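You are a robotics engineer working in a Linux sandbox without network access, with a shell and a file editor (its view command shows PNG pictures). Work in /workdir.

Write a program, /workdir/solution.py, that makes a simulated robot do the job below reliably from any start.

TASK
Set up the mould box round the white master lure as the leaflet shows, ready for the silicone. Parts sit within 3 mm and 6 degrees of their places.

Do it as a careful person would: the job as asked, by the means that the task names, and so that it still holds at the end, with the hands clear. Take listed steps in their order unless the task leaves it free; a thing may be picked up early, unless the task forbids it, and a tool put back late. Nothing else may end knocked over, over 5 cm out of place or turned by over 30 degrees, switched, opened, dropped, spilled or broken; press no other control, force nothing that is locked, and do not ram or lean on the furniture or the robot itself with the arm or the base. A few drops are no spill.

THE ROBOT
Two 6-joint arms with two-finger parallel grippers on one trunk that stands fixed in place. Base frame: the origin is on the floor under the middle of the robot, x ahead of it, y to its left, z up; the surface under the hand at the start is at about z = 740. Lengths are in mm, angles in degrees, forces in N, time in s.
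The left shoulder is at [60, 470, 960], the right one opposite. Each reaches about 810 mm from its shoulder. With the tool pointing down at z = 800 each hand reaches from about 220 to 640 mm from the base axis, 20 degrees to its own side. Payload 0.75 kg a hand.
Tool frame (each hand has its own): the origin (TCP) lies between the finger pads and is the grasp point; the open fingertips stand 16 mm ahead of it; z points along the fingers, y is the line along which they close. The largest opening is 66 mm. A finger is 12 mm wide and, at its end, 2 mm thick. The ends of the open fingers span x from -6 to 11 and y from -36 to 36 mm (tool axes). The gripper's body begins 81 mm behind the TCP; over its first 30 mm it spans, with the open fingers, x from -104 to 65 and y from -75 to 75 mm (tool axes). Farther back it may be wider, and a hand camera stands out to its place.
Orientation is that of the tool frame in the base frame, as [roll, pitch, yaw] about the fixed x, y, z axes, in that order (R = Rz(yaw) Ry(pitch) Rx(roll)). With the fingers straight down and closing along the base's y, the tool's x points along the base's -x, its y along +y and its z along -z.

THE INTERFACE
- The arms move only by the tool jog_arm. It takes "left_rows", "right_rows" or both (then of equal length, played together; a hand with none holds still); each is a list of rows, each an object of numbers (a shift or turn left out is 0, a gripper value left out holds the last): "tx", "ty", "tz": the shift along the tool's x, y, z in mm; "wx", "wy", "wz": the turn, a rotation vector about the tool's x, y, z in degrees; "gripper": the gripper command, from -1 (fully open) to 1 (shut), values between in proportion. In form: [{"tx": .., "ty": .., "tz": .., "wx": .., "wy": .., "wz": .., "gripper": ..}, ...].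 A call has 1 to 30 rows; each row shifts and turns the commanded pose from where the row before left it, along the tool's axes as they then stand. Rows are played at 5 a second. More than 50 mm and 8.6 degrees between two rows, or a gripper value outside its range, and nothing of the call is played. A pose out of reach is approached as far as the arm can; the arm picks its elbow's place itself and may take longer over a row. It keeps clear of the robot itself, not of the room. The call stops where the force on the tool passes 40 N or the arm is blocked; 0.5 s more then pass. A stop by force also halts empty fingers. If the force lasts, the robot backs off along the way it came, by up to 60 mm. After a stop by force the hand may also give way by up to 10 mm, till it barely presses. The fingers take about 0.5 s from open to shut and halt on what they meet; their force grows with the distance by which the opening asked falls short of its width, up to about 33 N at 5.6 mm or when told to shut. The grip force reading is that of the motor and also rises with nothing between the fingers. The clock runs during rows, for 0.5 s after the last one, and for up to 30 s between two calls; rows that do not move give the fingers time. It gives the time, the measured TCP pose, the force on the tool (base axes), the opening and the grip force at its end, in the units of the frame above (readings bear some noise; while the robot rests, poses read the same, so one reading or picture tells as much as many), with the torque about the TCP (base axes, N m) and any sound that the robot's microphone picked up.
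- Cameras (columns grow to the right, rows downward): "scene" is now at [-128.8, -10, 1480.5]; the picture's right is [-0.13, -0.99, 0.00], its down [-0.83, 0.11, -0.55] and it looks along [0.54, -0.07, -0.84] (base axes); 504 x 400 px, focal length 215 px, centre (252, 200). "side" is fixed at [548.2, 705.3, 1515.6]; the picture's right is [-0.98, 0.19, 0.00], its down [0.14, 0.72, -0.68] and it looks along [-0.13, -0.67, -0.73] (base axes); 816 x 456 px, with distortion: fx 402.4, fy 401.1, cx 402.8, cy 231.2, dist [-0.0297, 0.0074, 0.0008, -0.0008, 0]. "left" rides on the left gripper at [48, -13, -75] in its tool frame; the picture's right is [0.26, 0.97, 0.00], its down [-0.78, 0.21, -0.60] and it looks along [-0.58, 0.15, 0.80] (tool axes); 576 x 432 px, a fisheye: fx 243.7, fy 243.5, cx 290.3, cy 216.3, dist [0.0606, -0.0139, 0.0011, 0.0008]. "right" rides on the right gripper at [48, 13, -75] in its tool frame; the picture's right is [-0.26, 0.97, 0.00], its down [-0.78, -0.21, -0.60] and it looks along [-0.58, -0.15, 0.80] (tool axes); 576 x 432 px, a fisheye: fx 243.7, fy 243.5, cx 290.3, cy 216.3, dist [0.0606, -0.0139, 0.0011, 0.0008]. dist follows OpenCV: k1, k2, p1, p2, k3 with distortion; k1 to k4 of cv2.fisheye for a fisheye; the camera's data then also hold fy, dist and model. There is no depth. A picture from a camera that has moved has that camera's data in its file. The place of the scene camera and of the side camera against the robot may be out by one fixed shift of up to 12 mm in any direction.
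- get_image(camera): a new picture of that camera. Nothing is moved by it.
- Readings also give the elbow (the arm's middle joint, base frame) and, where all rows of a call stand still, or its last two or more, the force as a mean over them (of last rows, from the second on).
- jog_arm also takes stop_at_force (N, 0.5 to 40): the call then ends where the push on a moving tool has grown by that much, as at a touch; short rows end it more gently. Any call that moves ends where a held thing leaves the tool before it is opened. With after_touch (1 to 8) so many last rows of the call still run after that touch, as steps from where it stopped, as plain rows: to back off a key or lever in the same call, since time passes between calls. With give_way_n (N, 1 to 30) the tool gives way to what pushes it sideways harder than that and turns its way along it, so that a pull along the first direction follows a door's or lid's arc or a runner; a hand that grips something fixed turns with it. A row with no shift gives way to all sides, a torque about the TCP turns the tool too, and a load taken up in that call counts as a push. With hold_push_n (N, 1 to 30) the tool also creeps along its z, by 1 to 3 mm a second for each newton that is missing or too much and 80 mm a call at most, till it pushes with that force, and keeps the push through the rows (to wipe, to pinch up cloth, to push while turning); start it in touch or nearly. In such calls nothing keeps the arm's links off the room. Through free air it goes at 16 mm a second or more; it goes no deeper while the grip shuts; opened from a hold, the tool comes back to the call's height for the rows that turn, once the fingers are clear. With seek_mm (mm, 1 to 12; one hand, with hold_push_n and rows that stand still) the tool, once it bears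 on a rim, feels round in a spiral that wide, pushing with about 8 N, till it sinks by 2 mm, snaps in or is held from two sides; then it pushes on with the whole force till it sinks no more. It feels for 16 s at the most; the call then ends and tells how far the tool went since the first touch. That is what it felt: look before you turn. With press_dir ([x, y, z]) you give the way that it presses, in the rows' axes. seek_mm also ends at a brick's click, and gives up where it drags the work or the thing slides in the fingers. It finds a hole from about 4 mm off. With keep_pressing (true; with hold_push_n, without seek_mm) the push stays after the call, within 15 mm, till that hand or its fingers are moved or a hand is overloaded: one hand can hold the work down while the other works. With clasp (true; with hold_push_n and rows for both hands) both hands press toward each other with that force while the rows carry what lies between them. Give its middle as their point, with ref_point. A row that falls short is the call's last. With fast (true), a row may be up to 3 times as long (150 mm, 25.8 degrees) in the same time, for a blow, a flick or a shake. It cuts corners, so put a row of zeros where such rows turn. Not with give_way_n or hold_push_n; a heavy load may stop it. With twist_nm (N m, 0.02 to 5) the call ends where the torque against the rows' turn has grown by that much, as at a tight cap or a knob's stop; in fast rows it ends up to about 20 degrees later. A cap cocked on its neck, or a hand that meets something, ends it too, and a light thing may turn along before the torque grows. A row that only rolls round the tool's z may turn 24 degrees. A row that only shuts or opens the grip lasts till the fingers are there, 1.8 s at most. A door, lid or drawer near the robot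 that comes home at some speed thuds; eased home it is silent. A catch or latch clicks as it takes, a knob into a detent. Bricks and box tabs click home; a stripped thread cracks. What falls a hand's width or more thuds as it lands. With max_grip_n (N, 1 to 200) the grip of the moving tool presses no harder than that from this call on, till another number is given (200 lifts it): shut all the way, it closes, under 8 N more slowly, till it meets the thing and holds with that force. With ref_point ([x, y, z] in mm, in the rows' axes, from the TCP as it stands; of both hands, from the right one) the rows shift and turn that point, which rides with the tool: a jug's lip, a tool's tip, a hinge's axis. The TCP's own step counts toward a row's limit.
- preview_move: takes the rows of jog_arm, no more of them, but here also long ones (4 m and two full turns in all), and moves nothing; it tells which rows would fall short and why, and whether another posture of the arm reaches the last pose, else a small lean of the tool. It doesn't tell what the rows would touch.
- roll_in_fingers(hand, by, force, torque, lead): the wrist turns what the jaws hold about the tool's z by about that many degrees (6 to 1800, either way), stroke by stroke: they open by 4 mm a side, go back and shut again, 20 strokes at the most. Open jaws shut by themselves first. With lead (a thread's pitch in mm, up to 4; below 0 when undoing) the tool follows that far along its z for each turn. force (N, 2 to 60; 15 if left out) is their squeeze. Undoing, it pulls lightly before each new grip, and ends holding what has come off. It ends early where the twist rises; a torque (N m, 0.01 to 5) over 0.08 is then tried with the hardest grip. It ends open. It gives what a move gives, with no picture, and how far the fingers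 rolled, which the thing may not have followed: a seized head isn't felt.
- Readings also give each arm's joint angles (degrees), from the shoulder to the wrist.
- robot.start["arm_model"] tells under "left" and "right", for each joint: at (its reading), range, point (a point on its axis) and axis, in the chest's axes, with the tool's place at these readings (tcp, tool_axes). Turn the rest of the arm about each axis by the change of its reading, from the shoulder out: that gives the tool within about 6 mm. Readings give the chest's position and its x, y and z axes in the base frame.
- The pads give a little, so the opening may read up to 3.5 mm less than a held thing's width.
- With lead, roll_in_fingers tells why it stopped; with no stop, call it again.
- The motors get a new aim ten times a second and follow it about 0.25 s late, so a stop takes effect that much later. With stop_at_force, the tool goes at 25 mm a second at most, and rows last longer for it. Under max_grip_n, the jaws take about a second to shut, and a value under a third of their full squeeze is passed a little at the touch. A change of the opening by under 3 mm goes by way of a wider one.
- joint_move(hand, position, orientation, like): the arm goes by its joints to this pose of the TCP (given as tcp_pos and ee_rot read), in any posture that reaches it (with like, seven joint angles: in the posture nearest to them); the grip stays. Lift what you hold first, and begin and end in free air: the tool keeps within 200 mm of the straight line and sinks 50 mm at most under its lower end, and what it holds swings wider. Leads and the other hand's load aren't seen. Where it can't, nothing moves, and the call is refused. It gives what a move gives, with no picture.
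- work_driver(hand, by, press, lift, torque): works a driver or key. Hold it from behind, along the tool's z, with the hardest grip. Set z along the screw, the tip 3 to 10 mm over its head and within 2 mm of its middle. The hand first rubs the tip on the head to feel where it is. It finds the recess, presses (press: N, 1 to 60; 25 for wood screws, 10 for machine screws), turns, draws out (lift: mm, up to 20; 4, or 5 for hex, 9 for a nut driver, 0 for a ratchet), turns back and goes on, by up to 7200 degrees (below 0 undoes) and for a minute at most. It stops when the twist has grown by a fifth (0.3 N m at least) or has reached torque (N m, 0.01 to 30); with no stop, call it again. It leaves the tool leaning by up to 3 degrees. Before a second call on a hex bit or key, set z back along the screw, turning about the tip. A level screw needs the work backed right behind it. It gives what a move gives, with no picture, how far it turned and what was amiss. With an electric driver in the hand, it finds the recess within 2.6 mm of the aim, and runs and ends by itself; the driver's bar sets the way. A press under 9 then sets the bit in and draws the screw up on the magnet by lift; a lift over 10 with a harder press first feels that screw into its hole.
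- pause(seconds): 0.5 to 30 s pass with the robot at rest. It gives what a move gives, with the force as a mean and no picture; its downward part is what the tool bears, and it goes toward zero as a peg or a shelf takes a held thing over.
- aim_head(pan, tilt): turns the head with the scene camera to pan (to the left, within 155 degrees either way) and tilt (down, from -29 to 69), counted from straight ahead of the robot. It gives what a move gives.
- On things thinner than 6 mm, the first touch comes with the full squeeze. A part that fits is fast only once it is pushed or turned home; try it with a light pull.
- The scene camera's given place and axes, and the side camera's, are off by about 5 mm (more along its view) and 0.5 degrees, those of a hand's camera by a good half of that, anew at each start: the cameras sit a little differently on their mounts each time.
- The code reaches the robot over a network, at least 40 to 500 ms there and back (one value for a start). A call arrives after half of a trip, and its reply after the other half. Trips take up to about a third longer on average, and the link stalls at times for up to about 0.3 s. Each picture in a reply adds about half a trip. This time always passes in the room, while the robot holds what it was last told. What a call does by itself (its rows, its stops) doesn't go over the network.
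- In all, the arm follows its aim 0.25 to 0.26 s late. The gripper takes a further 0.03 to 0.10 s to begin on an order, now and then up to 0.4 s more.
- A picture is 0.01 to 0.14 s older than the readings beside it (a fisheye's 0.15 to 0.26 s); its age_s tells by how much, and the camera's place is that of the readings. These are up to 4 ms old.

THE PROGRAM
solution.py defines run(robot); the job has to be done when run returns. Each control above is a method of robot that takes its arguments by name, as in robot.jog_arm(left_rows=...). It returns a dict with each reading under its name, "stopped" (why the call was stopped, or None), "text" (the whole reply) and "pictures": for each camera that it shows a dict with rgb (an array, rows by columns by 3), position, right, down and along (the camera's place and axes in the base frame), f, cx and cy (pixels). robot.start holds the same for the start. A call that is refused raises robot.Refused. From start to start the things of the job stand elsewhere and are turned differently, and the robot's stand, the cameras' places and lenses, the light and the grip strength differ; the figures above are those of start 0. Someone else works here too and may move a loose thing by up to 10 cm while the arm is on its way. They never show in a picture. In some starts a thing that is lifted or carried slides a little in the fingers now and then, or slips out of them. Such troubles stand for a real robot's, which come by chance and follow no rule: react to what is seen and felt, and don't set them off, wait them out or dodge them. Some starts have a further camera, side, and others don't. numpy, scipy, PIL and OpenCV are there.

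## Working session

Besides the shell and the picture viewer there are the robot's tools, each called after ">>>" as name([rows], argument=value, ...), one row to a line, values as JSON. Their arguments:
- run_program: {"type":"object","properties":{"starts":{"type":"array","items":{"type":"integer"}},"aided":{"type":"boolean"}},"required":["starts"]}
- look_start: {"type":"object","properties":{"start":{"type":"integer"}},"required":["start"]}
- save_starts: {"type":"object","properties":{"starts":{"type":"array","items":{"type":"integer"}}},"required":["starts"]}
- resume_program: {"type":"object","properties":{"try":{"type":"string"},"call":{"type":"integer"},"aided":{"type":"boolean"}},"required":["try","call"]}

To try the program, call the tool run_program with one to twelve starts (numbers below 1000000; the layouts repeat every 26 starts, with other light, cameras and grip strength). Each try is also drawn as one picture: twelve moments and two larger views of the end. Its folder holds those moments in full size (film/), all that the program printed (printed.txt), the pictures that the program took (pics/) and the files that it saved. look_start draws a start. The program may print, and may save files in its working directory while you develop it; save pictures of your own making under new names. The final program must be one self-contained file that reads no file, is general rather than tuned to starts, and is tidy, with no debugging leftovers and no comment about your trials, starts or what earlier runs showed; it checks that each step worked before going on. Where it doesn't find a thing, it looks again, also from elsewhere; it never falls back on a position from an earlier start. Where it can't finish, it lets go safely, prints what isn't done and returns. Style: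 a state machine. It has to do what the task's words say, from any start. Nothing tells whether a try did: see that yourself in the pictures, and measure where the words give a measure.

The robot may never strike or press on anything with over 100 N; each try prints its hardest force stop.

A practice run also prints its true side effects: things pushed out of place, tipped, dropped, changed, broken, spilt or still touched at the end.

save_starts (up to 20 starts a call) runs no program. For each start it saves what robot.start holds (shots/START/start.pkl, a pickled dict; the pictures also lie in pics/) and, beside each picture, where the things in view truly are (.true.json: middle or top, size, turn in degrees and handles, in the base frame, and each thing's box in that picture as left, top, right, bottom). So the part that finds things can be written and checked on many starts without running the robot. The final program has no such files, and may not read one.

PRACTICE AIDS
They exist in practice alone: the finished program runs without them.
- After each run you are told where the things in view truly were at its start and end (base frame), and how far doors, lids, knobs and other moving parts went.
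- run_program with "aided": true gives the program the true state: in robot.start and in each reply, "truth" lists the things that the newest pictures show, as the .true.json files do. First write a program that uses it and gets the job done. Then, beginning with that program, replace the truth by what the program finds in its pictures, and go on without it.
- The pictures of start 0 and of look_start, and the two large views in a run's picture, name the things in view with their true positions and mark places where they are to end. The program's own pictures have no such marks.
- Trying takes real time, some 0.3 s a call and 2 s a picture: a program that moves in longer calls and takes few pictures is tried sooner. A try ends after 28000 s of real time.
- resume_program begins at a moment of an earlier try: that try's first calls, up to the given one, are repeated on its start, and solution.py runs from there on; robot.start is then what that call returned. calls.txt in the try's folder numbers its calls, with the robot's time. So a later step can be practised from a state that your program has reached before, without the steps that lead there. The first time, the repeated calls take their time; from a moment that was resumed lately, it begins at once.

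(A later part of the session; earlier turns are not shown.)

```bash
cd /workdir && sed -n 288,315p parts/70_job.py; cat parts/55_calibration.py parts/50_arm.py
```

```text
        """Lowers the part until it enters, taking new aim each time that it meets a rim."""
        kind, stands = self.part.kind, []
        height = kind.rims[0]
        for tap, depth in enumerate(TAP_DEPTHS):
            if norm(gap(shift(TIP), self.arm.hold @ self.leave.grip @ shift(TIP))) > 10:
                raise Setback(f'the {kind.name} has slid in the fingers')
            sight = self.arm.tool[:3, :3] @ unit(self.arm.hold[:3, 3] - self.arm.mount[:3, 3]) * (1, 1, 0)
            target = shift(rz(137 * tap) @ X * .1 * tap * (tap > 2) + sight * depth * (PEG.radius / kind.shape.radius) ** .6) @ seat
            if not kind.wall or height < kind.rims[0]:
                self.hover(target, height + 3)
                self.sink(target, height)
            elif self.feed_in(target):
                self.sink(target, height - 10)
            seat = self.observe_seat()
            height = -self.offset(seat)[2]
            stands += [height] * int(height < kind.rims[-1] - 3.2)
            centred = not kind.drop or norm(self.offset(seat)[:2]) < 1.2 + .4 * tap
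            if height < kind.rims[-1] / (2 + 2 * kind.wall) + kind.drop and centred or len(stands) > 2 and np.ptp(stands[-3:]) < 1.5:
                return
            height = kind.rims[0] if tap % 4 == 3 else min([rim for rim in kind.rims if rim > height - 3] or kind.rims[:1])
        self.place = None
        raise Setback(f'the {kind.name} would not go into its place')

    def tuck_in(self, seat):
        """Leads the bed in by its far corner, loosely held: along to the end of the recess, over to its side, and flat."""
        along, across, _ = -np.sign(apply(inv(seat), shoulder(self.arm.hand)))
        corner = shift(100 * along, 29 * across, -BED_TOP)
        for count, (x, y, z, roll, pitch) in enumerate(TUCK):
# ---------------------------------------------------------------- calibration

def calibrate_mount(arm, views):
    """Finds where the camera sits on the hand from the open fingers that it sees."""
    fixed = [copy.copy(view) for view in views]
    for view in fixed:
        view.arm, view.pose = None, arm.told_mount
    spread = spread_about(np.eye(4), arm.told_mount, (2.5, 2.5, 2.5, .15, .15, .2))
    match = locate(finger_outline(views[0].opening), np.eye(4), fixed, spread, tries=3)
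    if match.score > .6:
        arm.mount = inv(match.pose) @ arm.told_mount


class Calibration:
    """Adjusts the arms' errors and the places of flat landmarks together, to fit all sightings of them."""

    ARM_PRIOR = np.repeat([3, 3, 1.5, .3, .5], 3)
    LANDMARK_PRIOR = np.array([25, 25, 8.])
    NOISE = np.diag([.4, .4, .4, .1, .1, .1]) ** 2

    def __init__(self, arms, landmarks):
        self.arms, self.landmarks, self.sightings = list(arms), dict(landmarks), []
        self.prior = np.r_[np.tile(self.ARM_PRIOR, 2), np.tile(self.LANDMARK_PRIOR, len(landmarks))]
        self.values, self.covariance, self.support = np.zeros(len(self.prior)), np.diag(self.prior ** 2), 0.
        self.adopt()

    def adopt(self):
        for i, arm in enumerate(self.arms):
            arm.errors = self.values[15 * i:15 * i + 15]

    def columns(self, name):
        first = 30 + 3 * list(self.landmarks).index(name)
        return slice(first, first + 3)

    def pose_of(self, name):
        x, y, yaw = self.values[self.columns(name)]
        return nudge(self.landmarks[name], np.array([x, y, 0, 0, 0, yaw]))

    def slopes(self, arm, joints, name):
        """How the landmark seems to step aside, in its own axes, with each of the unknowns."""
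        T, J, first = self.pose_of(name), np.zeros((6, len(self.values))), 15 * self.arms.index(arm)
        J[:, first:first + 6] = tool_jacobian(arm.hand, joints + arm.errors[:6], T[:3, 3])
        J[:, first + 6:first + 12] = np.eye(6)
        J[:3, first + 9:first + 12] = np.radians(np.cross(np.eye(3), T[:3, 3] - shoulder(arm.hand))).T
        J[:3, first + 12:first + 15] = arm.tool_at(joints)[:3, :3]
        J[:, self.columns(name)] = -np.eye(6)[:, [0, 1, 5]]
        return np.kron(np.eye(2), T[:3, :3].T) @ J

    def spread(self, view, name):
        J = self.slopes(view.arm, view.joints, name)
        return np.linalg.cholesky(J @ self.covariance @ J.T + 4 * self.NOISE)

    def add(self, view, name, match):
        doubt = 2 * np.linalg.inv(match.information + 1e-4 * np.eye(6)) + self.NOISE
        self.sightings.append((view.arm, view.joints, name, inv(view.tool) @ match.pose, np.linalg.inv(doubt)))
        for _ in range(3):
            self.adjust()

    def adjust(self):
        H, slope = np.diag(self.prior ** -2), self.values / self.prior ** 2
        for arm, joints, name, seen, weight in self.sightings:
            miss, J = gap(self.pose_of(name), arm.tool_at(joints) @ seen), self.slopes(arm, joints, name)
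            weight = weight / np.sqrt(1 + miss @ weight @ miss / 12)
            H, slope = H + J.T @ weight @ J, slope + J.T @ weight @ miss
        self.covariance = np.linalg.inv(H)
        self.values = self.values - self.covariance @ slope
        self.adopt()

    def sight(self, view, name):
        """Looks for a landmark in a view and learns from it if it is plainly there."""
        walls = [(KINDS[kind].shape, self.pose_of('walls board') @ T) for kind, T in RACK]
        match = locate(LANDMARKS[name], self.pose_of(name), [view.arm.place_view(view)], self.spread(view, name), walls, tries=2)
        plain = match.count > 80 and match.score > .55
        if plain:
            self.add(view, name, match)
            self.support += match.count * (match.score - .5)
        return plain

    def take_in(self, views):
        """Learns from the views, beginning with those that show the most of a landmark from the nearest."""
        def share(pair):
            view, name = pair
            T = self.pose_of(name)
            seen = Edges(view.arm.place_view(view), LANDMARKS[name], T, most=2000).count / len(LANDMARKS[name].creases)
            return seen / norm(view.eye - T[:3, 3]) * (2 if name == 'plate' else 1) * (seen > .2)

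        pairs = sorted(filter(share, itertools.product(views, LANDMARKS)), key=share, reverse=True)
        for _ in range(2):
            pairs = [pair for pair in pairs if not self.sight(*pair)]
        return self


# ---------------------------------------------------------------- one arm

ROW_KEYS = ('tx', 'ty', 'tz', 'wx', 'wy', 'wz')
SAG, SAG_PER_LOAD = np.array([0, .1, .27, 0, 0, 0]), np.array([0, .18, 0, 0, 0, 0])
FRICTION, FRICTION_PER_LOAD = np.array([.17, .3, .33, .18, .14, .15]), np.array([0, .13, 0, 0, 0, 0])
BACK_OFF = np.array([.25, .45, .5, .4, .4, .4])
HIGHEST_AIMS, LEAST_ELBOW = np.array([180, 69.8, 180, 180, 180, 180]), 15
FULLY_OPEN, FULL_FORCE = 66., 200


class Setback(Exception):
    """A step did not go as it should."""


def grip_command(opening):
    return float(np.clip(1 - 2 * opening / FULLY_OPEN, -1, 1))


def within_reach(q):
    return q[1] < HIGHEST_AIMS[1] + .8 and q[2] > LEAST_ELBOW


def tool_jacobian(hand, q, point):
    """How a point riding on the tool (mm) and the tool's turn (degrees) follow the joints."""
    _, axes, points = links(hand, q)
    return np.vstack([np.radians(np.cross(axes, point - points)).T, axes.T])


class Arm:
    """An arm with its calibration, its hand camera and the allowance for its joints' friction."""

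    def __init__(self, robot, hand):
        self.robot, self.hand = robot, hand
        self.errors = np.zeros(15)
        self.read(robot.start)
        self.aim, self.sense, self.refused = self.joints.copy(), np.zeros(6), []
        self.sag, self.friction = SAG.copy(), FRICTION.copy()
        self.lens = View(robot.start['pictures'][hand])
        tool = forward(hand, self.joints)
        self.told_mount = pose(tool[:3, :3].T @ self.lens.pose[:3, :3], CAMERA_AT * (1, HANDS[hand], 1))
        self.told_shift = self.lens.eye - (tool @ self.told_mount)[:3, 3]
        self.home = inverse(hand, pose(ry(5) @ DOWN, (300, -470 * HANDS[hand], 960)))
        self.mount, self.tint = self.told_mount.copy(), np.zeros(3)
        self.part, self.width, self.hold, self.gripped = None, 0., None, None

    def read(self, reply):
        """Joint angles that agree best with both the joint and the pose readings."""
        hand = self.hand
        q = np.delete(np.array(reply[hand + '_joint angles'], float), 2)
        T, told = forward(hand, q), Rotation.from_euler('xyz', reply[hand + '_ee_rot'], degrees=True).as_matrix()
        miss = np.r_[reply[hand + '_tcp_pos'] - T[:3, 3], rotvec(told @ T[:3, :3].T)]
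        J = tool_jacobian(hand, q, T[:3, 3])
        self.joints = q + np.linalg.solve(J.T @ J + np.eye(6), J.T @ miss)
        self.opening, self.reply = reply[hand + '_opening'], reply

    def ends(self, errors):
        """The errors of the shoulder's place and of the tool's, as poses before and after the joints."""
        base = shift(shoulder(self.hand))
        return base @ step(errors[6:12]) @ inv(base), shift(errors[12:])

    def tool_at(self, q, errors=None):
        errors = self.errors if errors is None else errors
        before, after = self.ends(errors)
        return before @ forward(self.hand, q + errors[:6]) @ after

    def joints_for(self, T):
        before, after = self.ends(self.errors)
        return inverse(self.hand, inv(before) @ T @ inv(after)) - self.errors[:6]

    @property
    def tool(self):
        return self.tool_at(self.joints)

    @property
    def holding(self):
        return bool(self.part) and self.opening > max(self.width - 8, 1.5)

    def things(self):
        """Shape and pose of the hand and of what it holds."""
        tool = self.tool
        return [(HAND_BODY, tool), *finger_poses(tool, self.opening)] + ([(self.part.kind.shape, tool @ self.hold)] if self.part else [])

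    def look(self):
        view = View(self.robot.get_image(camera=self.hand)['pictures'][self.hand])
        q = inverse(self.hand, shift(-self.told_shift) @ view.pose @ inv(self.told_mount))
        self.joints = self.joints if np.abs(q - self.joints).max() > 3 else q
        view.arm, view.joints, view.opening = self, self.joints, self.opening
        return self.place_view(view)

    def place_view(self, view):
        view.mount, view.pose = self.mount, self.tool_at(view.joints) @ self.mount
        return view

    def imagine(self, tool):
        """A view that tells what the camera would take in with the open hand at that pose."""
        view = copy.copy(self.lens)
        view.arm, view.opening, view.mount, view.pose = self, FULLY_OPEN, self.mount, tool @ self.mount
        return view

    def play(self, aims, opening=None, **options):
        """Leads the joints' aims through the list; returns False if the robot broke the move off."""
        rows, q = [], self.aim
        for goal in np.minimum(aims, HIGHEST_AIMS):
            for count in itertools.count(1):
                tools = [forward(self.hand, q + (goal - q) * i / count) for i in range(count + 1)]
                steps = np.array([gap(a, b) for a, b in zip(tools, tools[1:])])
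                if max(norm(steps[:, :3], axis=1).max() / 40, norm(steps[:, 3:], axis=1).max() / 8,
                       np.abs(goal - q).max() / count / 9) < 1:
                    break
            rows += [dict(zip(ROW_KEYS, s.round(6).tolist())) for s in steps]
            q = goal
        if opening is not None:
            rows[0]['gripper'] = grip_command(opening)
        for first in range(0, len(rows), 30):
            reply = self.robot.jog_arm(**{self.hand + '_rows': rows[first:first + 30]}, **options)
            self.read(reply)
            if reply['stopped'] or 'short by' in reply['text']:
                self.aim, self.sense = self.joints.copy(), np.zeros(6)
                self.refused += [q] * (not reply['stopped'])
                return False
        self.aim = q
        return True

    def lag(self, q, sense):
        """How far the joints come to rest from their aims after moving in the given senses."""
        load = gravity_load(self.hand, q)[1]
        return self.sag + SAG_PER_LOAD * load - sense * (self.friction + FRICTION_PER_LOAD * load)

    def learn(self, miss):
        """Moves down teach the sag of all joints, moves up the shoulder's friction."""
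        miss = np.clip(miss, -.8, .8)
        lesson = miss * (.25 + .6 * miss ** 2 / (miss ** 2 + .12))
        if self.sense[1] < 0:
            lesson = lesson * np.eye(6)[1] / 2
            self.friction = np.clip(self.friction + lesson, FRICTION - .7, FRICTION + .7)
        self.sag = np.clip(self.sag + lesson, SAG - 1.2, SAG + 1.2)

    def follow(self, waypoints, rest=1, free=True, **options):
        """Takes the joints themselves through the waypoints, aiming past each by its friction."""
        if not within_reach(waypoints[-1]):
            raise Setback('the place is out of reach')
        q, sense, aims = self.joints, self.sense, []
        moving = np.abs(np.array(waypoints) - q).max(0) > .07
        for goal in waypoints:
            turned = np.where(np.abs(goal - q) > .02, np.sign(goal - q), sense) * moving
            if np.abs(self.lag(q, turned) - self.lag(q, sense)).max() > .5:
                aims.append(q - self.lag(q, turned * .85))
            aims.append(goal - self.lag(goal, turned))
            q, sense = goal, turned
        done = self.play(aims + aims[-1:] * rest, **options)
        if done:
            self.sense = sense
            self.learn(free * moving * (aims[-1] < HIGHEST_AIMS) * (self.joints - q))
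        return done

    def poise(self, tool, **options):
        """Comes to rest at a pose with each joint last turning as it will on the way down from there."""
        goal = self.joints_for(tool)
        back = goal - np.where(self.joints_for(shift(0, 0, -5) @ tool) - goal < -.02, -1, 1) * BACK_OFF
        return self.follow([back, back, goal], **options)

    def slide(self, tool, **options):
        """Takes the tool straight to a pose."""
        start = self.tool
        way = gap(start, tool)
        count = 1 + int(max(norm(way[:3]) / 12, norm(way[3:]) / 6))
        return self.follow([self.joints_for(start @ step(way * (i + 1) / count)) for i in range(count)], **options)

    def grip(self, opening, force=FULL_FORCE):
        if abs(opening - self.opening) > 1.5:
            self.play([self.aim] * 3, opening, max_grip_n=force)

    def settle(self, q):
        """Goes by the joints to a posture, after which the aim is known again."""
        T = forward(self.hand, q)
        self.read(self.robot.joint_move(hand=self.hand, position=T[:3, 3].tolist(), like=np.insert(q, 2, 0).tolist(),
                                        orientation=Rotation.from_matrix(T[:3, :3]).as_euler('xyz', degrees=True).tolist()))
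        self.aim, self.sense = q.copy(), np.zeros(6)
```

```bash
cd /workdir && cat parts/60_planner.py
```

```text
# ---------------------------------------------------------------- planning

CRUISE = 835.
EXTRA_LEG = 5.
TAKING, LEAVING = (16, 10, 6), (10, 7, 4.5)


class Stop(collections.namedtuple('Stop', 'arm pose grip askew width opening')):
    """A part's pose with the grip on it and the step by which the open fingers are askew to that."""

    @property
    def tool(self):
        return self.pose @ self.grip @ at_tip(self.askew)


def drawn_back(arm, tools):
    """The two poses by which a hand leaves a meeting with the other: back along its fingers, then off to its own side."""
    back = tools @ shift(0, 0, -RISE)
    return back, shift(0, -80 * HANDS[arm.hand], 0) @ back


def awkwardness(arm, tools, slack=0.):
    q, room = arm.joints_for(tools), from_robot(tools)
    allowed = np.all([room > 3] + [np.abs(q - refused).max(-1) > 10 for refused in arm.refused], 0)
    return np.where(allowed, strain(q, slack) + 3 * ramp(-room, -20, -3), np.inf)


def posture_costs(arm, kind, tools, widths, floor):
    """What speaks against each tool pose, apart from the things round it."""
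    low = np.array([(x, s * y, z, r) for s in (1, -1) for x, y, z, r in (
        (-1.2, 2, 16, 0), (9, 2, 16, 0), (17.5, 30, -51, 10), (-27, 9, -57, 0))] + [(50, 0, -88, 18), (-88, 0, -108, 18)])
    above = (tools[..., 2, :3] @ low[:, :3].T + tools[..., 2, 3:] - low[:, 3]).min(-1) - np.abs(tools[..., 2, 1]) * widths / 2 - floor
    lean = np.degrees(np.arccos(np.clip(-tools[..., 2, 2], -1, 1)))
    lifted = [shift(0, 0, kind.rise) @ tools @ at_tip(np.r_[0, 0, 0, 0, -pitch, 0]) for pitch in {0, kind.pitch}]
    awkward = np.max([awkwardness(arm, tools)] + [awkwardness(arm, over, 5) for over in lifted], 0)
    return np.where(above > -.6, awkward + (lean / 40) ** 2, np.inf)


def grazing_costs(arm, tools):
    """A camera that looks along the table tells badly how far off the seat is."""
    return 8 * ramp(tools[..., 2, :3] @ unit(TIP - arm.mount[:3, 3]), -.65, -.25)


def elbow_room(obstacles, arm, tool, width, margins):
    """The best opening with which to come down to, or go up from, a grip, and the cost of its tightness."""
    way = [shift(0, 0, z) @ tool for z in (0, 6, 14, 28, RISE)]
    body = obstacles.from_body(arm.hand, way[::2])
    if body < 3:
        return width, np.inf
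    closed, options = obstacles.from_fingers(way[:1], width), []
    for margin in margins:
        opening = min(FULLY_OPEN, width + margin)
        room = min(closed, obstacles.from_fingers(way, opening))
        options.append(((max(4 - room, 0) / 2.2) ** 2 + (margins[0] - margin) / 8 if room > -.7 else np.inf, opening))
        if room >= min(4, closed):
            break
    cost, opening = min(options)
    return opening, cost + (max(14 - body, 0) / 7) ** 2


class Station:
    """Poses at which a part may be taken or left, with the cost of each arm, symmetry and grip there."""

    def __init__(self, kind, poses, arms, obstacles, margins, held=None, skews=None, drop=0):
        self.kind, self.poses, self.arms, self.obstacles, self.margins = kind, np.array(poses), arms, obstacles, margins
        self.lift = shift(0, 0, drop + kind.drop * (margins is LEAVING))
        self.grips, self.widths, self.grip_costs = (
            (kind.grips, kind.widths, kind.grip_costs) if held is None else (held.grip[None], np.array([held.width]), 0))
        self.skews = np.zeros((len(poses), 3)) if skews is None else np.array(skews)
        holds = kind.symmetries[:, None] @ self.grips @ shift(TIP)
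        self.costs = np.zeros((len(arms), len(poses), *holds.shape[:2]), np.float32)
        for some in (slice(first, first + 40) for first in range(0, len(poses), 40)):
            floors = (self.poses[some, 2, :3] @ kind.cloud.T + self.poses[some, 2, 3:]).min(1)[:, None, None]
            tips = self.lift @ self.poses[some, None, None] @ holds
            tips[..., :3, :3] = np.array([rot(w) for w in self.skews[some]])[:, None, None] @ tips[..., :3, :3]
            for a, arm in enumerate(arms):
                self.costs[a, some] = (posture_costs(arm, kind, tips @ shift(-TIP), self.widths, floors)
                                       + grazing_costs(arm, tips) * (margins is LEAVING))
        self.costs += (norm(self.skews, axis=1) / 7 + 3 * self.skews.any(1))[:, None, None]
        self.best, self.stops = self.costs.min(2), {}

    def stop(self, a, k, g):
        """The stop for these choices; None if it had yet to be checked for room, which may have changed its cost."""
        s = self.costs[a, k, :, g].argmin()
        if (a, k, s, g) in self.stops:
            return self.stops[a, k, s, g]
        T, skew = self.poses[k] @ self.kind.symmetries[s], np.radians(norm(self.skews[k]))
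        width = self.widths[g] / np.cos(skew) + 10 * np.tan(skew)
        stop = Stop(self.arms[a], T, self.grips[g], np.r_[0, 0, 0, self.skews[k] @ (T @ self.grips[g])[:3, :3]], self.widths[g], None)
        opening, cost = elbow_room(self.obstacles, stop.arm, self.lift @ stop.tool, width, self.margins)
        self.stops[a, k, s, g] = stop._replace(opening=opening)
        self.costs[a, k, s, g] += cost if opening > width + 3 else np.inf
        self.best[a, k, g] = self.costs[a, k, :, g].min()
        return None

    def cheapest(self):
        while self.best.size and np.isfinite(self.best.min()):
            found = self.stop(*np.unravel_index((self.best + self.grip_costs).argmin(), self.best.shape))
            if found:
                return found
        return None

    def options(self, arm):
        """The cost and the best stop for each grip that the arm can use here."""
        a, found = self.arms.index(arm), []
        for g, grip_cost in enumerate(self.grip_costs):
            stop = None
            while not stop and np.isfinite(self.best[a, :, g].min()):
                stop = self.stop(a, self.best[a, :, g].argmin(), g)
            found += [(self.best[a, :, g].min() + grip_cost, stop)] * bool(stop)
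        return found


def taking_station(scene, arms, part, but=()):
    kind, lying = part.kind, abs(part.pose[2, 2]) < .5
    skews = [Z * skew for skew in kind.skews if lying or kind.name != 'post' or abs(skew) < 20]
    length = part.pose[:3, np.ptp(kind.cloud, axis=0).argmax()]
    skews += [length * roll for roll in kind.rolls[1:] if abs(length[2]) < .7]
    return Station(kind, [part.pose] * len(skews), arms, Obstacles(scene.things([part, *but])), TAKING, skews=skews)


def free_spots(scene, part, count=1200):
    """Poses on bare, level ground in which the part stands upright, or rests as it does now, or lies if it is a peg on its head."""
    kind, ground, found = part.kind, Obstacles(scene.things([part])), []
    now = kind.levelled(part.pose[:3, :3])
    for R in [np.eye(3)] + [now] * int(now[2, 2] < .5) + [ry(90)] * int(now[2, 2] < -.5 and kind.name == 'peg'):
        cloud = kind.cloud @ R.T
        foot = np.vstack([cloud[:, :2] + 14 * unit(cloud[:, :2]), cloud[::3, :2], cloud[::3, :2] / 2, (0, 0)])
        xy = np.r_[RNG.uniform((260, -200), (600, 200), (3 * count, 2)), RNG.uniform((260, -520), (660, 460), (2 * count, 2))]
        spots = np.array([pose(rz(RNG.uniform(0, 360)), (x, y, 0)) for x, y in RNG.permutation(xy)])
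        points = (foot @ spots[:, :2, :2].transpose(0, 2, 1) + spots[:, None, :2, 3]).reshape(-1, 2)
        floors = ground.floor(points).reshape(len(spots), -1)
        level = (np.ptp(floors, axis=1) < .5) & np.isin(floors[:, 0].round(), (TABLE, BOARD))
        for other in (other for other in scene.parts if other is not part):
            at = np.einsum('nij,ni->nj', spots[:, :2, :2], other.pose[:2, 3] - spots[:, :2, 3])
            level &= (np.abs(at) > np.abs(cloud[:, :2]).max(0) + 24).any(1)
        spots[:, 2, 3] = floors[:, 0] - cloud[:, 2].min()
        found += list(spots[level][:max(150, 2 * count * 105 // (len(kind.symmetries) * len(kind.grips)))] @ pose(R))
    return found


def cheapest_chain(start, seat, spots=None):
    """The cost and the stops of the best way to the seat, by up to two spots where the part is set down between."""
    grip_costs = start.grip_costs
    while True:
        held, rested = [start.best.min(1) + grip_costs], []
        for _ in range(2 if spots and len(spots.poses) else 0):
            rested.append((held[-1][:, None] + spots.best).min((0, 2)) + EXTRA_LEG)
            held.append((rested[-1][:, None] + spots.best).min(1) + grip_costs)
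        totals = np.array(held) + seat.best.min(1)
        if not np.isfinite(totals.min()):
            return np.inf, []
        legs, a, g = np.unravel_index(totals.argmin(), totals.shape)
        chain = [(seat, a, seat.best[a, :, g].argmin(), g)]
        for leg in reversed(range(legs)):
            k = (rested[leg] + spots.best[a, :, g]).argmin()
            chain.append((spots, a, k, g))
            a, g = np.unravel_index((held[leg] + spots.best[:, k]).argmin(), held[leg].shape)
            chain.append((spots, a, k, g))
        chain.append((start, a, start.best[a, :, g].argmin(), g))
        stops = [station.stop(a, k, g) for station, a, k, g in reversed(chain)]
        if all(stops):
            return totals.min(), stops


def pairing_costs(kind, gives, takes):
    """The cost of each grip of one hand with each symmetry and grip of the other; infinite where the hands would meet."""
    def balls(stops, symmetries):
        sets = [(stop.grip, hand_balls(stop.width + 12)) for _, stop in stops]
        return np.array([[apply(S @ grip, b[:, :3]) for grip, b in sets] for S in symmetries], np.float32)

    radii, theirs = hand_balls(0)[:, 3], balls(takes, kind.symmetries)
    room = np.array([(cdist(theirs.reshape(-1, 3), own) - radii).min(1).reshape(theirs.shape[:3]) - radii
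                     for own in balls(gives, [np.eye(4)])[0]]).min(3)
    costs = np.array([cost for cost, _ in gives])[:, None, None] + [cost for cost, _ in takes]
    return np.where(room > 3, costs + 2 * ramp(-room, -20, -3), np.inf)


def meeting_poses(grips, count=300):
    """Poses in the air for a part with the left and the right hand on it, each wrist toward its own side."""
    left, right = (apply(grip, (0, 0, -WRIST_TO_TCP)) for grip in grips)
    across = unit(left - right)
    up = unit(np.cross(np.cross(across, left + right), across))
    R = Rotation.from_rotvec(RNG.normal(size=(count, 3)) * (20, 25, 25), degrees=True).as_matrix()
    poses = np.tile(np.eye(4), (count, 1, 1))
    poses[:, :3, :3] = R @ np.array([np.cross(across, up), across, up])
    poses[:, :3, 3] = RNG.uniform((330, -100, 860), (500, 100, 980), (count, 3))
    return poses


def plan_hand_over(scene, part, gives, taker, seat):
    """How the part is best passed to the other hand: the cost, the giver's choice, and both hands' stops in the air."""
    kind, giver = part.kind, gives[0][1].arm
    takes = seat.options(taker)
    if not takes and seat.options(giver):
        relays = [(cost, Stop(taker, None, grip, None, width, None)) for cost, grip, width in zip(kind.grip_costs, kind.grips, kind.widths)]
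        takes = [(cost + EXTRA_LEG, stop) for cost, (_, stop) in zip(pairing_costs(kind, relays, seat.options(giver)).min((1, 2)), relays)]
    best, obstacles = (np.inf, None, None, None), Obstacles(scene.things([part]))
    costs = pairing_costs(kind, gives, takes) if takes else np.zeros(0)
    for flat in np.argsort(costs, axis=None)[:400]:
        i, s, j = np.unravel_index(flat, costs.shape)
        if not costs[i, s, j] < best[0] - 1:
            break
        give, take, S = gives[i][1], takes[j][1], kind.symmetries[s]
        grips = {giver: give.grip, taker: S @ take.grip}
        poses = meeting_poses([grips[arm] for arm in seat.arms])
        awkward = sum(awkwardness(arm, tools) / 3 for arm, grip in grips.items() for tools in (poses @ grip, *drawn_back(arm, poses @ grip)))
        awkward[(poses[:, 2, :3] @ kind.cloud.T).min(1) + poses[:, 2, 3] < CRUISE] = np.inf
        T, cost = poses[awkward.argmin()], costs[i, s, j] + awkward.min()
        if cost < best[0] and min(obstacles.from_body(arm.hand, [T @ grip]) for arm, grip in grips.items()) > 20:
            best = cost, give, *(Stop(arm, at, stop.grip, np.zeros(6), stop.width, min(FULLY_OPEN, stop.width + 14))
                                 for arm, at, stop in ((giver, T, give), (taker, T @ S, take)))
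    return best


Errand = collections.namedtuple('Errand', 'part place take spot passed')


def plan_detour(scene, arms, part, place, start, seat, limit):
    """A way for a part that no hand takes straight to its seat at less than the limit: by the table or from hand to hand."""
    if not part.kind.wall:
        spots = Station(part.kind, free_spots(scene, part), arms, start.obstacles, TAKING[:2])
        stops = cheapest_chain(start, seat, spots)[1]
        if stops:
            return Errand(part, place, stops[0], stops[1].pose if len(stops) > 2 else None, False)
    ways = [plan_hand_over(scene, part, start.options(giver), taker, seat) for giver, taker in (arms, arms[::-1]) if start.options(giver)]
    cost, take, _, _ = min(ways, key=lambda way: way[0], default=(np.inf,) * 4)
    return Errand(part, place, take, None, True) if cost + EXTRA_LEG < limit else None


def plan(scene, arms, parts, places):
    """Shares out the parts among the places; gives the errand to do first."""
    starts = [taking_station(scene, arms, part) for part in parts]
    around = Obstacles(scene.things(parts if len(parts) == 1 else ()))
    seats = [Station(place.kind, scene.seats(place), arms, around, LEAVING) for place in places]
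    chains = [[cheapest_chain(start, seat) for seat in seats] for start in starts]
    costs = np.array([[min(cost, 2 * EXTRA_LEG + 4) for cost, _ in row] for row in chains])
    for i, j in sorted(zip(*linear_sum_assignment(costs)), key=lambda pair: -costs[pair]):
        cost, stops = chains[i][j]
        errand = cost > EXTRA_LEG + 1 and plan_detour(scene, arms, parts[i], places[j], starts[i], seats[j], cost)
        if errand or stops:
            return errand or Errand(parts[i], places[j], stops[0], None, False)
    return None


def plan_clearing(scene, arms, part):
    """A loose neighbour that keeps the hands from a part, with the errand that takes it well out of the way."""
    loose = sorted((other for other in scene.parts if not other.place), key=lambda other: norm(other.pose[:3, 3] - part.pose[:3, 3]))
    for other in loose[1:4] * (not taking_station(scene, arms, part).cheapest()):
        if taking_station(scene, arms, part, [other]).cheapest():
            busy = np.array([thing.pose[:3, 3] for thing in scene.parts])
            spots = sorted(free_spots(scene, other), key=lambda T: -norm(busy - T[:3, 3], axis=1).min())
            start = taking_station(scene, arms, other)
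            stops = cheapest_chain(start, Station(other.kind, spots[:len(spots) // 3], arms, start.obstacles, TAKING[:2]))[1]
            if stops:
                return Errand(other, None, stops[0], stops[1].pose, False)
    return None


def carried_points(arm):
    tips = [TIP + (x, y, 0) for x in (-5, 5) for y in (-35, 35)]
    return np.vstack([tips, apply(arm.hold, arm.part.kind.cloud)]) if arm.part else np.array(tips)


def raised(arm, q, height):
    """The posture straight above q in which all that the hand carries is at least so high."""
    T = arm.tool_at(q)
    lift = height - apply(T, carried_points(arm))[:, 2].min()
    if lift < 3:
        return q
    q = arm.joints_for(shift(0, 0, lift) @ T)
    stretch = max(24 - q[2], 0)
    return np.clip(q + stretch * np.array([0, -.5, 1, 0, -.5, 0]), (-170, -90, 0, -170, 14, -172), (170, 90, 160, 170, 112, 172))


def way_room(obstacles, arm, postures):
    """The least distance from anything that the hand keeps on its way through the postures."""
    tools = [arm.tool_at(a + (b - a) * share) for a, b in zip(postures, postures[1:])
             for share in np.linspace(0, 1, 2 + int(np.abs(b - a).max() / 2.5))]
    carried = obstacles.distance(np.vstack([apply(T, carried_points(arm)) for T in tools])).min()
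    return min(carried, obstacles.from_fingers(tools, arm.opening), obstacles.from_body(arm.hand, tools), from_robot(np.array(tools)).min() + 18)


def route(things, arm, goal):
    """Joint waypoints that lead over all the things to the goal."""
    obstacles, ways = Obstacles(things), []
    ends = min(way_room(obstacles, arm, [q, q]) for q in (arm.joints, goal))
    far = norm(arm.tool_at(goal)[:3, 3] - arm.tool[:3, 3]) > 40 or np.abs(goal - arm.joints).max() > 12
    for detour, height in itertools.product((0, .5, 1), (0, CRUISE, CRUISE + 40, CRUISE + 90)[int(far):]):
        first, last = raised(arm, arm.joints, height), raised(arm, goal, height)
        middle = raised(arm, (first + last) / 2 * (1 - detour) + detour * np.r_[(first + last)[0] / 2, arm.home[1:3], (first + last)[3:] / 2], height)
        way = [first, *[middle] * (detour > 0), last, last, goal]
        room = way_room(obstacles, arm, [arm.joints] + way)
        crossing = way_room(obstacles, arm, way[:-1])
        if room > min(8, ends - 1.5) and crossing > (18 if far else min(8, ends - 1.5)):
            return way
        ways.append((min(room + 8, crossing), way))
    room, way = max(ways, key=lambda option: option[0])
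    if room < 4:
        raise Setback('there is no clear way for the arm')
    return way


def viewpoint(scene, arms, points, distances, but=(), eye=None, count=3000):
    """The arm and tool pose that show the most of the points, from the nearest or else from the given eye."""
    options = []
    for arm in arms:
        leans = Rotation.from_rotvec(RNG.normal(size=(count, 3)) * (20, 20, 0), degrees=True)
        tools = np.tile(np.eye(4), (count, 1, 1))
        tools[:, :3, :3] = (leans * Rotation.from_rotvec(RNG.uniform(-180, 180, (count, 1)) * Z, degrees=True)).as_matrix() @ DOWN
        ahead = np.c_[np.full(count, 30), np.zeros(count), RNG.uniform(*distances, count) - 75]
        aimed = RNG.choice(points, count) - np.einsum('nij,nj->ni', tools[:, :3, :3], ahead)
        tools[:, :3, 3] = aimed if eye is None else eye - tools[:, :3, :3] @ arm.mount[:3, 3]
        costs = awkwardness(arm, tools)
        options += [(arm, tools[i], costs[i]) for i in np.flatnonzero(costs < 2)[:120]]

    def gain(option, blockers=()):
        arm, tool, cost = option
        view = arm.imagine(tool)
        near = np.minimum(1.2 * distances[0] / norm(points - view.eye, axis=1), 1) ** 2
        return (view.sees(points, blockers, 2) * near).sum() / (1 + .15 * cost)

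    obstacles = Obstacles(scene.things())
    clear = (o for o in sorted(options, key=gain, reverse=True)
             if min(obstacles.from_fingers([o[1]], FULLY_OPEN), obstacles.from_body(o[0].hand, [o[1]])) > 20)
    best = max(itertools.islice(clear, 12), key=lambda o: gain(o, scene.things(but)), default=None)
    return best and best[:2]
```

```bash
cd /workdir && cat parts/30_vision.py; cat tmp/m1.py; cat parts/90_dev.py
```

```text
# ---------------------------------------------------------------- pictures

class View:
    """A picture with its lens and the camera's pose in the base frame."""

    def __init__(self, picture):
        self.rgb = np.ascontiguousarray(picture['rgb'][..., :3])
        self.focal = np.array([picture['f'], picture.get('fy', picture['f'])])
        self.centre = np.array([picture['cx'], picture['cy']])
        self.fisheye = picture.get('model') == 'fisheye'
        self.dist = np.array(picture.get('dist', np.zeros(4)), float)[:4] * (1, 1, self.fisheye, self.fisheye)
        u, _, vt = np.linalg.svd(np.column_stack([picture['right'], picture['down'], picture['along']]))
        self.pose = pose(u @ vt, picture['position'])
        self.tone = np.log(cv2.GaussianBlur(self.rgb.astype(np.float32), (0, 0), .7) + 40)
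        self.arm, self.joints, self.opening, self.mount = None, None, 0., np.eye(4)

    def _stretch(self, t):
        return 1 + np.polyval([*self.dist[::-1], 0], t * t)

    def image_of(self, points):
        """Pixels of points in the camera's own frame."""
        r = np.hypot(points[..., 0], points[..., 1]) + 1e-9
        t = np.arctan2(r, points[..., 2])
        t = np.minimum(t, 1.5) if self.fisheye else np.tan(np.minimum(t, 1.2))
        return points[..., :2] * (t * self._stretch(t) / r)[..., None] * self.focal + self.centre

    def project(self, points):
        return self.image_of(apply(inv(self.pose), points))

    def rays(self, pixels):
        x = (np.asarray(pixels, float) - self.centre) / self.focal
        t = r = norm(x, axis=-1) + 1e-9
        for _ in range(6):
            t = r / self._stretch(t)
        t = t if self.fisheye else np.arctan(t)
        return np.concatenate([x * (np.sin(t) / r)[..., None], np.cos(t)[..., None]], -1) @ self.pose[:3, :3].T

    def on_plane(self, pixels, z):
        rays = self.rays(pixels)
        return self.eye + rays * ((z - self.eye[2]) / np.minimum(rays[..., 2], -1e-3))[..., None]

    @property
    def eye(self):
        return self.pose[:3, 3]

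    @property
    def tool(self):
        return self.pose @ inv(self.mount)

    def colours(self, pixels):
        """Redness, yellowness and lightness at the pixels, as logarithms."""
        red, green, blue = np.moveaxis(np.log(np.exp(sample(self.tone, pixels)) - 30), -1, 0)
        return np.stack([red - green, green - blue, blue], -1)

    def framed(self, pixels, margin=4):
        height, width = self.rgb.shape[:2]
        inside = ((pixels >= margin) & (pixels < (width - 1 - margin, height - 1 - margin))).all(-1)
        return inside & (norm(pixels - self.centre, axis=-1) < (1.15 * self.focal[0] - margin if self.fisheye else 1e4))

    def sees(self, points, blockers=(), grow=1.2):
        """Which points are in the picture and hidden neither by the fingers nor by the blockers."""
        seen = self.framed(self.project(points))
        for shape, T in [*(finger_poses(self.tool, self.opening) if self.arm else ()), *blockers]:
            if seen.any():
                local = inv(T)
                seen[seen] = ~shape.hides(apply(local, self.eye), apply(local, points[seen]), grow)
        return seen


def sample(image, pixels):
    pixels = pixels.astype(np.float32)
    return cv2.remap(image, pixels[..., 0], pixels[..., 1], cv2.INTER_LINEAR, borderMode=cv2.BORDER_REPLICATE)


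class Edges:
    """The edges that a shape at pose T shows in a view, and how they shift with that pose."""

    def __init__(self, view, shape, T, blockers=(), most=500):
        points, along, border = shape.outline(apply(inv(T), view.eye))
        keep = np.flatnonzero(view.sees(apply(T, points), blockers))
        keep = keep[np.linspace(0, len(keep) - 1, min(most, len(keep))).astype(int)]
        points, along, M = points[keep], along[keep], inv(view.pose) @ T
        self.view, self.points, self.border, self.count = view, points, border[keep], len(keep)
        self.pixels = view.image_of(apply(M, points))
        slopes = np.stack([view.image_of(apply(M, points + .01 * e)) - self.pixels for e in np.eye(3)], -1) / .01
        self.tangent = unit(np.einsum('nij,nj->ni', slopes, along))
        self.normal = self.tangent[:, ::-1] * (1, -1)
        moves = np.einsum('ni,nij->nj', self.normal, slopes)
        self.jacobian = np.hstack([moves, np.radians(np.cross(points, moves))])
        _, cell, crowd = np.unique((self.pixels // 2.5) @ (1, 1e4), return_inverse=True, return_counts=True)
        self.share = 1 / crowd[cell]

    def strength(self, reach):
        """How much the picture changes across each edge, at offsets of half a pixel up to the reach."""
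        offsets = np.arange(-reach - 1, reach + 1.01, .5)
        at = self.pixels[:, None] + offsets[:, None] * self.normal[:, None]
        tone = sum(sample(self.view.tone, at + k * self.tangent[:, None]) for k in (-1.3, 0, 1.3)) / 3
        slope = (tone[:, 4:] - tone[:, :-4]) / 2
        grey = slope.mean(2)
        return offsets[2:-2], np.sqrt(grey ** 2 + 4 * ((slope - grey[..., None]) ** 2).mean(2))

    def nearest(self, reach):
        """Offset and strength of the picture's edge nearest to each of the shape's."""
        offsets, E = self.strength(reach + 1)
        peak = (E[:, 1:-1] >= E[:, :-2]) & (E[:, 1:-1] > E[:, 2:])
        merit = peak * np.minimum(E[:, 1:-1], 2 * CLEAR_EDGE) * np.exp(-(offsets[1:-1] / reach) ** 2)
        k, i = merit.argmax(1) + 1, np.arange(self.count)
        a, b, c = E[i, k - 1], E[i, k], E[i, k + 1]
        return offsets[k] + .25 * (a - c) / np.minimum(a - 2 * b + c, -1e-6), b * (merit.max(1) > 0)


CLEAR_EDGE = .05


class Match:
    """A shape's pose as found in pictures, with how well it is pinned down and borne out."""

    def __init__(self, T, information=np.zeros((6, 6)), score=0., count=0):
        self.pose, self.information, self.score, self.count = T, information, score, count


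def search(shape, T, views, spread, blockers=(), scales=(1, .5, .25), count=1500):
    """Tries poses round T, spread as given (columns: one-sigma steps), for the one richest in edges."""
    for scale in scales:
        tries = RNG.normal(size=(count, spread.shape[1])) @ spread.T * scale * RNG.uniform(.3, 1.3, (count, 1))
        tries[0], merit, seen = 0, np.zeros(count), 0
        for view in views:
            edges = Edges(view, shape, T, blockers, 200)
            if edges.count:
                moved = tries @ edges.jacobian.T
                reach = int(min(45, np.percentile(np.abs(moved[:100]), 98) + 3))
                E = gaussian_filter1d(np.minimum(edges.strength(reach)[1] / (2 * CLEAR_EDGE), 1), max(1, reach / 6), 1)
                index = np.clip(np.round((moved + reach) * 2).astype(int), 0, E.shape[1] - 1)
                merit += E[np.arange(edges.count), index] @ edges.share
                seen += edges.share.sum()
        T = T @ step(tries[merit.argmax()])
    return Match(T, score=merit.max() / (seen + 10), count=seen)


def refine(shape, T, views, spread, blockers=(), reaches=(4, 3, 2, 2), anchor=None):
    """Draws the shape's edges onto the pictures' by robust least squares, within the spread."""
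    held = np.zeros(spread.shape[1]) if anchor is None else np.linalg.lstsq(spread, gap(anchor, T), rcond=None)[0]
    for reach in reaches:
        edges = [e for e in (Edges(view, shape, T, blockers) for view in views) if e.count]
        if sum(e.count for e in edges) < 8:
            return Match(T)
        offset, strength = np.hstack([e.nearest(reach) for e in edges])
        J, share = np.vstack([e.jacobian for e in edges]), np.hstack([e.share for e in edges])
        A, d = J @ spread, np.zeros(spread.shape[1])
        for _ in range(6):
            weight = share * np.minimum(strength / CLEAR_EDGE, 1) ** 2 / (1 + ((offset - A @ d) / (.3 * reach)) ** 2) ** 2
            d = np.linalg.solve(A.T @ (A * weight[:, None]) + np.eye(len(d)), A.T @ (weight * offset) - held)
        T, held = T @ step(spread @ d), held + d
    agrees = (np.abs(offset - A @ d) < .9) * np.minimum(strength / CLEAR_EDGE, 1)
    return Match(T, J.T @ (J * weight[:, None]), np.average(agrees, weights=share), len(agrees))


def locate(shape, T, views, spread, blockers=(), tries=1):
    matches = [refine(shape, search(shape, T, views, spread, blockers).pose, views, spread, blockers, anchor=T)
               for _ in range(tries)]
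    return max(matches, key=lambda m: m.score)


def spread_about(T, frame, sigmas):
    """Steps of the pose T that shift it along, and turn it about, the axes of another frame."""
    columns = [gap(T, frame @ step(np.eye(6)[i] * .01) @ inv(frame) @ T) * s / .01 for i, s in enumerate(sigmas) if s]
    return np.array(columns).T


def upright_spread(T, sigmas):
    return spread_about(T, shift(T[:3, 3]), sigmas)


from ev import *
for run in sys.argv[1:]:
    ev=events(run); V=views_of(ev); ims=[]
    for hand,ns in (('left',range(1,7)),('right',range(7,13))):
        last=[e for e in V.values() if e[2]==hand][-1]
        print(run,hand,'told',V[ns[0]][6][:3,3],'cal',last[6][:3,3],gap(V[ns[0]][6],last[6]))
        for n in ns[:3]:
            v=mkview(V[n]); v.arm=None; v.pose=last[6]; ims.append(draw(v,[(finger_outline(v.opening),np.eye(4))],1))
sheet(ims,'a.png',3,['']*6)


# ================================================================ DEV ONLY
import resource, pickle, time, os, sys, traceback
np.set_printoptions(suppress=True, linewidth=220, precision=1, floatmode='fixed')
DEV = dict(limit=1500, skip=())
_LOG, _EV, _S = open('log.txt', 'w', buffering=1), [], dict(clock=0, truth=[], calls=0, pics=0, job=None, t0=time.time())
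_NAMES = {'parting bed': 'bed', 'master lure': 'lure', 'sprue wedge': 'wedge', 'brass key peg': 'peg', 'grooved corner post': 'post',
          'long mould wall': 'long wall', 'short mould wall': 'short wall', 'mould plate': 'plate'}
_SH = {id(k.shape): n for n, k in KINDS.items()} | {id(s): n for n, s in LANDMARKS.items()} | {id(ROOM): 'room', id(LEAFLET): 'leaflet'}
def _note(*a): print('%6.1f c%d' % (_S['clock'], _S['calls']), *a, file=_LOG)
class _Stop(Exception): pass
class _Proxy:
    def __init__(s, r): s.r, s.start, s.Refused = r, r.start, r.Refused
    def __getattr__(s, n):
        def call(**k):
            if _S['clock'] > DEV['limit']: raise _Stop()
            r = getattr(s.r, n)(**k); _S['calls'] += 1; _S['clock'] = r.get('clock', _S['clock']); _S['truth'] = r.get('truth') or _S['truth']
            if n == 'get_image': _S['pics'] += 1
            if r.get('stopped') or 'seek_mm' in k or 'short by' in r['text'] or 'heard' in r['text'] or 'sound' in r['text']:
                _note('   !', n, r.get('stopped'), ' / '.join(l for l in r['text'].split('\n') if not l.startswith(('left_', 'right_', 'chest', 'head', 'clock', 'truth')))[:420])
            _EV.append(('call', _S['calls'], n, {a: b for a, b in k.items() if 'rows' not in a}, {a: b for a, b in r.items() if a not in ('pictures', 'text', 'truth')}))
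            return r
        return call
def _true(name, T):
    c = [t for t in _S['truth'] if _NAMES.get(t['name']) == name]
    return min(c, key=lambda t: norm(T[:3, 3] - t['centre'])) if c else None
def _rel(name, T):
    """truth of a part against its seat, in the true plate's frame"""
    t, p, P = _true(name, T), _true('plate', T), _S['job'].scene.fixtures['plate'][1]
    if not t or not p: return 'T?'
    return 'TRUE %s t%d' % (np.array(t['centre']) - p['centre'] - (T[:3, 3] - P[:3, 3]), t['tilt'])
_look = Arm.look
def _look2(s):
    v = _look(s); v.n = _S['pics']; v.call = _S['calls']
    _EV.append(('view', v.n, s.hand, v.joints, v.opening, v.pose.copy(), s.mount, s.tint, cv2.imencode('.jpg', v.rgb, [1, 96])[1], (v.focal, v.centre, v.dist), _S['truth'])); return v
Arm.look = _look2
_locate = locate
def locate(shape, T, views, spread, blockers=(), tries=1):
    m = _locate(shape, T, views, spread, blockers, tries)
    if len(views) == 1 and hasattr(views[0], 'n'): name = 'assembly' if shape is _S.get('assembly') else _SH.get(id(shape)); _EV.append(('match', views[0].n, name, T, m.pose, m.score, m.count, views[0].pose.copy(), spread)); _S['m', name] = m
    return m
def _wrap(name, after):
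    f = getattr(Job, name)
    def g(s, *a, **k):
        _S['job'] = s
        try: r = f(s, *a, **k)
        except Setback as e:
            if name.upper() in State.__members__: _note(name.upper(), 'SETBACK', e, 'p%d' % _S['pics'])
            raise
        after(s, r); return r
    setattr(Job, name, g)
def _sc(n): m = _S.get(('m', n)); return '%.2f/%d' % (m.score, m.count) if m else '-'
def _survey(s, r):
    _note('SURVEY', 'p%d' % _S['pics'], len(s.calibration.sightings), 'sightings', s.calibration.values[:30], 'real %.0f' % (time.time() - _S['t0']), os.cpu_count())
    for n, (_, T) in s.scene.fixtures.items(): _note('  ', n, T[:3, 3], '%.1f' % heading(T[:, 0]))
    _note('  ', *['%s %s t%.0f;' % (p.kind.name, p.pose[:3, 3].round().astype(int), angle(p.pose[:3, 2], Z)) for p in s.scene.parts])
    _EV.append(('scene', {n: T for n, (_, T) in s.scene.fixtures.items()}, [(p.kind.name, p.pose) for p in s.scene.parts], s.calibration.values))
    s.scene.steps = [st for st in s.scene.steps if st[0].kind.name not in DEV['skip']]
def _stop(x): return '%s tilt%.0f%s o%.0f%s' % (x.arm.hand[0], angle(x.tool[:3, 2], -Z) * np.sign(-x.tool[2, 0]), ' SKEW%s' % x.askew[3:] if x.askew.any() else '', x.opening, apply(x.grip, TIP).round().astype(int))
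def _choose(s, r):
    if r is State.APPROACH: _note('CHOOSE', s.part.kind.name, s.part.pose[:3, 3], '->', s.place and s.place.poses[0][:2, 3], _stop(s.take), 'SPOT %s' % s.spot[:3, 3] if s.spot is not None else '', 'PASS' * s.passed, 'cpu %.0f' % time.process_time())
def _hold(s): return gap(shift(TIP), s.arm.hold @ s.take.grip @ shift(TIP))
def _approach(s, r):
    t = _true(s.part.kind.name, s.part.pose); _note('APPROACH', r.name, 'p%d' % _S['pics'], _sc(s.part.kind.name), s.part.pose[:3, 3], t and t['centre'])
_wrap('survey', _survey); _wrap('choose', _choose); _wrap('approach', _approach)
_fit_hold = Job.fit_hold
def _fit_hold2(s, view, hold, sigmas, tries=2):
    m = _fit_hold(s, view, hold, sigmas, tries)
    if sigmas[:2] == (1, .5): _S['firm'], _S['slid'] = '%.2f/%d' % (m.score, m.count), ''
    else: _S['slid'] = _S.get('slid', '') + '%.2f,' % m.score
    return m
Job.fit_hold = _fit_hold2
_check_hold = Job.check_hold
def _check_hold2(s, view):
    g = s.arm.gripped; _check_hold(s, view)
    _S['hold'] = 'hold %s %s %s%s o%.1f' % (_hold(s), _S['firm'], _S['slid'], ' SLID' * (g is not s.arm.gripped), s.arm.opening)
    if sys._getframe(1).f_code.co_name in ('sink', 'hand_over', 'set_down'): _note('    look p%d' % _S['pics'], _S['hold'], *([_now(s)] if sys._getframe(1).f_code.co_name == 'sink' else []))
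Job.check_hold = _check_hold2
_wrap('grasp', lambda s, r: _note('GRASP', 'p%d' % _S['pics'], _S['hold'], 'F', s.arm.reply[s.arm.hand + '_grasp_force']))
def _seat(s): return s.scene.base_of(s.place) @ s.seat_pose
def _now(s): return '%s %s' % (gap(s.drift @ _seat(s), s.arm.tool @ s.arm.hold), _rel(s.part.kind.name, _seat(s)))
_wrap('hover', lambda s, r: _note('    hover', -s.offset(s.drift @ _seat(s))))
_wrap('sink', lambda s, r: _note('    sink ', -s.offset(s.drift @ _seat(s)), 'F', s.arm.reply[s.arm.hand + '_wrist_force']))
_wrap('observe_seat', lambda s, r: _note('  obs p%d' % _S['pics'], -s.offset(r), _sc('assembly'), _S['hold'], _rel(s.part.kind.name, _seat(s))))
for _n in ('search', 'seat', 'set_down', 'inspect', 'recover', 'finish', 'hand_over', 'align', 'examine'): _wrap(_n, lambda s, r, n=_n: n == 'seat' or _note(n.upper(), r and r.name, 'p%d' % _S['pics']))
_wrap('carry', lambda s, r: r is State.SEAT or _note('CARRY', r.name, _stop(s.leave), s.leave.pose[:3, 3], _stop(s.take) if r is State.HAND_OVER else ''))
_wrap('check', lambda s, r: _note('CHECK', s.part.kind.name, r.name, 'p%d' % _S['pics'], _sc(s.part.kind.name), _rel(s.part.kind.name, s.part.pose)))
_assembly = Scene.assembly
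def _assembly2(s):
    shape, parts = _assembly(s); _S['assembly'] = shape; return shape, parts
Scene.assembly = _assembly2
_judge = Job.judge
def _judge2(s, part, views):
    m, ok = _judge(s, part, views); off = misfit(part.kind, m.pose, part.pose)
    if not ok or sys._getframe(1).f_code.co_name == 'check': _note('  judge', part.kind.name, ok, '%.2f/%d' % (m.score, m.count), -off, np.array(foot_moves(part.kind, part.pose, off)), _sc('assembly'), _rel(part.kind.name, part.pose))
    return m, ok
Job.judge = _judge2
_slide = Job.slide
def _slide2(s, tool, **k):
    _slide(s, tool, **k); who = sys._getframe(1).f_code.co_name
    if who in ('tuck_in', 'feed_in'): _note('    ' + who[:4], gap(s.drift @ _seat(s), s.arm.tool @ s.arm.hold), 'F', s.arm.reply[s.arm.hand + '_wrist_force'], 'o', s.arm.opening, s.arm.reply[s.arm.hand + '_grasp_force'])
Job.slide = _slide2
_follow = Arm.follow
def _follow2(s, waypoints, rest=1, free=True, **k):
    q0, sag, fr, s0 = s.joints, s.sag, s.friction, s.sense; r = _follow(s, waypoints, rest, free, **k)
    _EV.append(('follow', _S['calls'], s.hand, q0, waypoints[-1], s.aim, s.joints, s0, s.sense, sag, fr, free, r, sys._getframe(1).f_code.co_name)); return r
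Arm.follow = _follow2
_ce = chamfer_evidence
def chamfer_evidence(T, view):
    e = _ce(T, view); _note('    chamfer p%d %.2f' % (view.n, e), 'a%.0f d%.0f' % (angle(view.eye - T[:3, 3], Z), norm(view.eye - T[:3, 3])), _rel('peg', T)); return e
def run(robot):
    try: Job(_Proxy(robot)).run()
    except _Stop: _note('TIME UP')
    except Exception: _note(traceback.format_exc()); print(traceback.format_exc()[-150:])
    finally:
        pickle.dump(_EV, open('ev.pkl', 'wb')); j = _S['job']
        print('placed', sum(p.part is not None for p in j.scene.places), 'clock', _S['clock'], 'real %.0f cpu %.0f' % (time.time() - _S['t0'], time.process_time()), 'pics', _S['pics'], 'MB', resource.getrusage(0).ru_maxrss // 1024)
```

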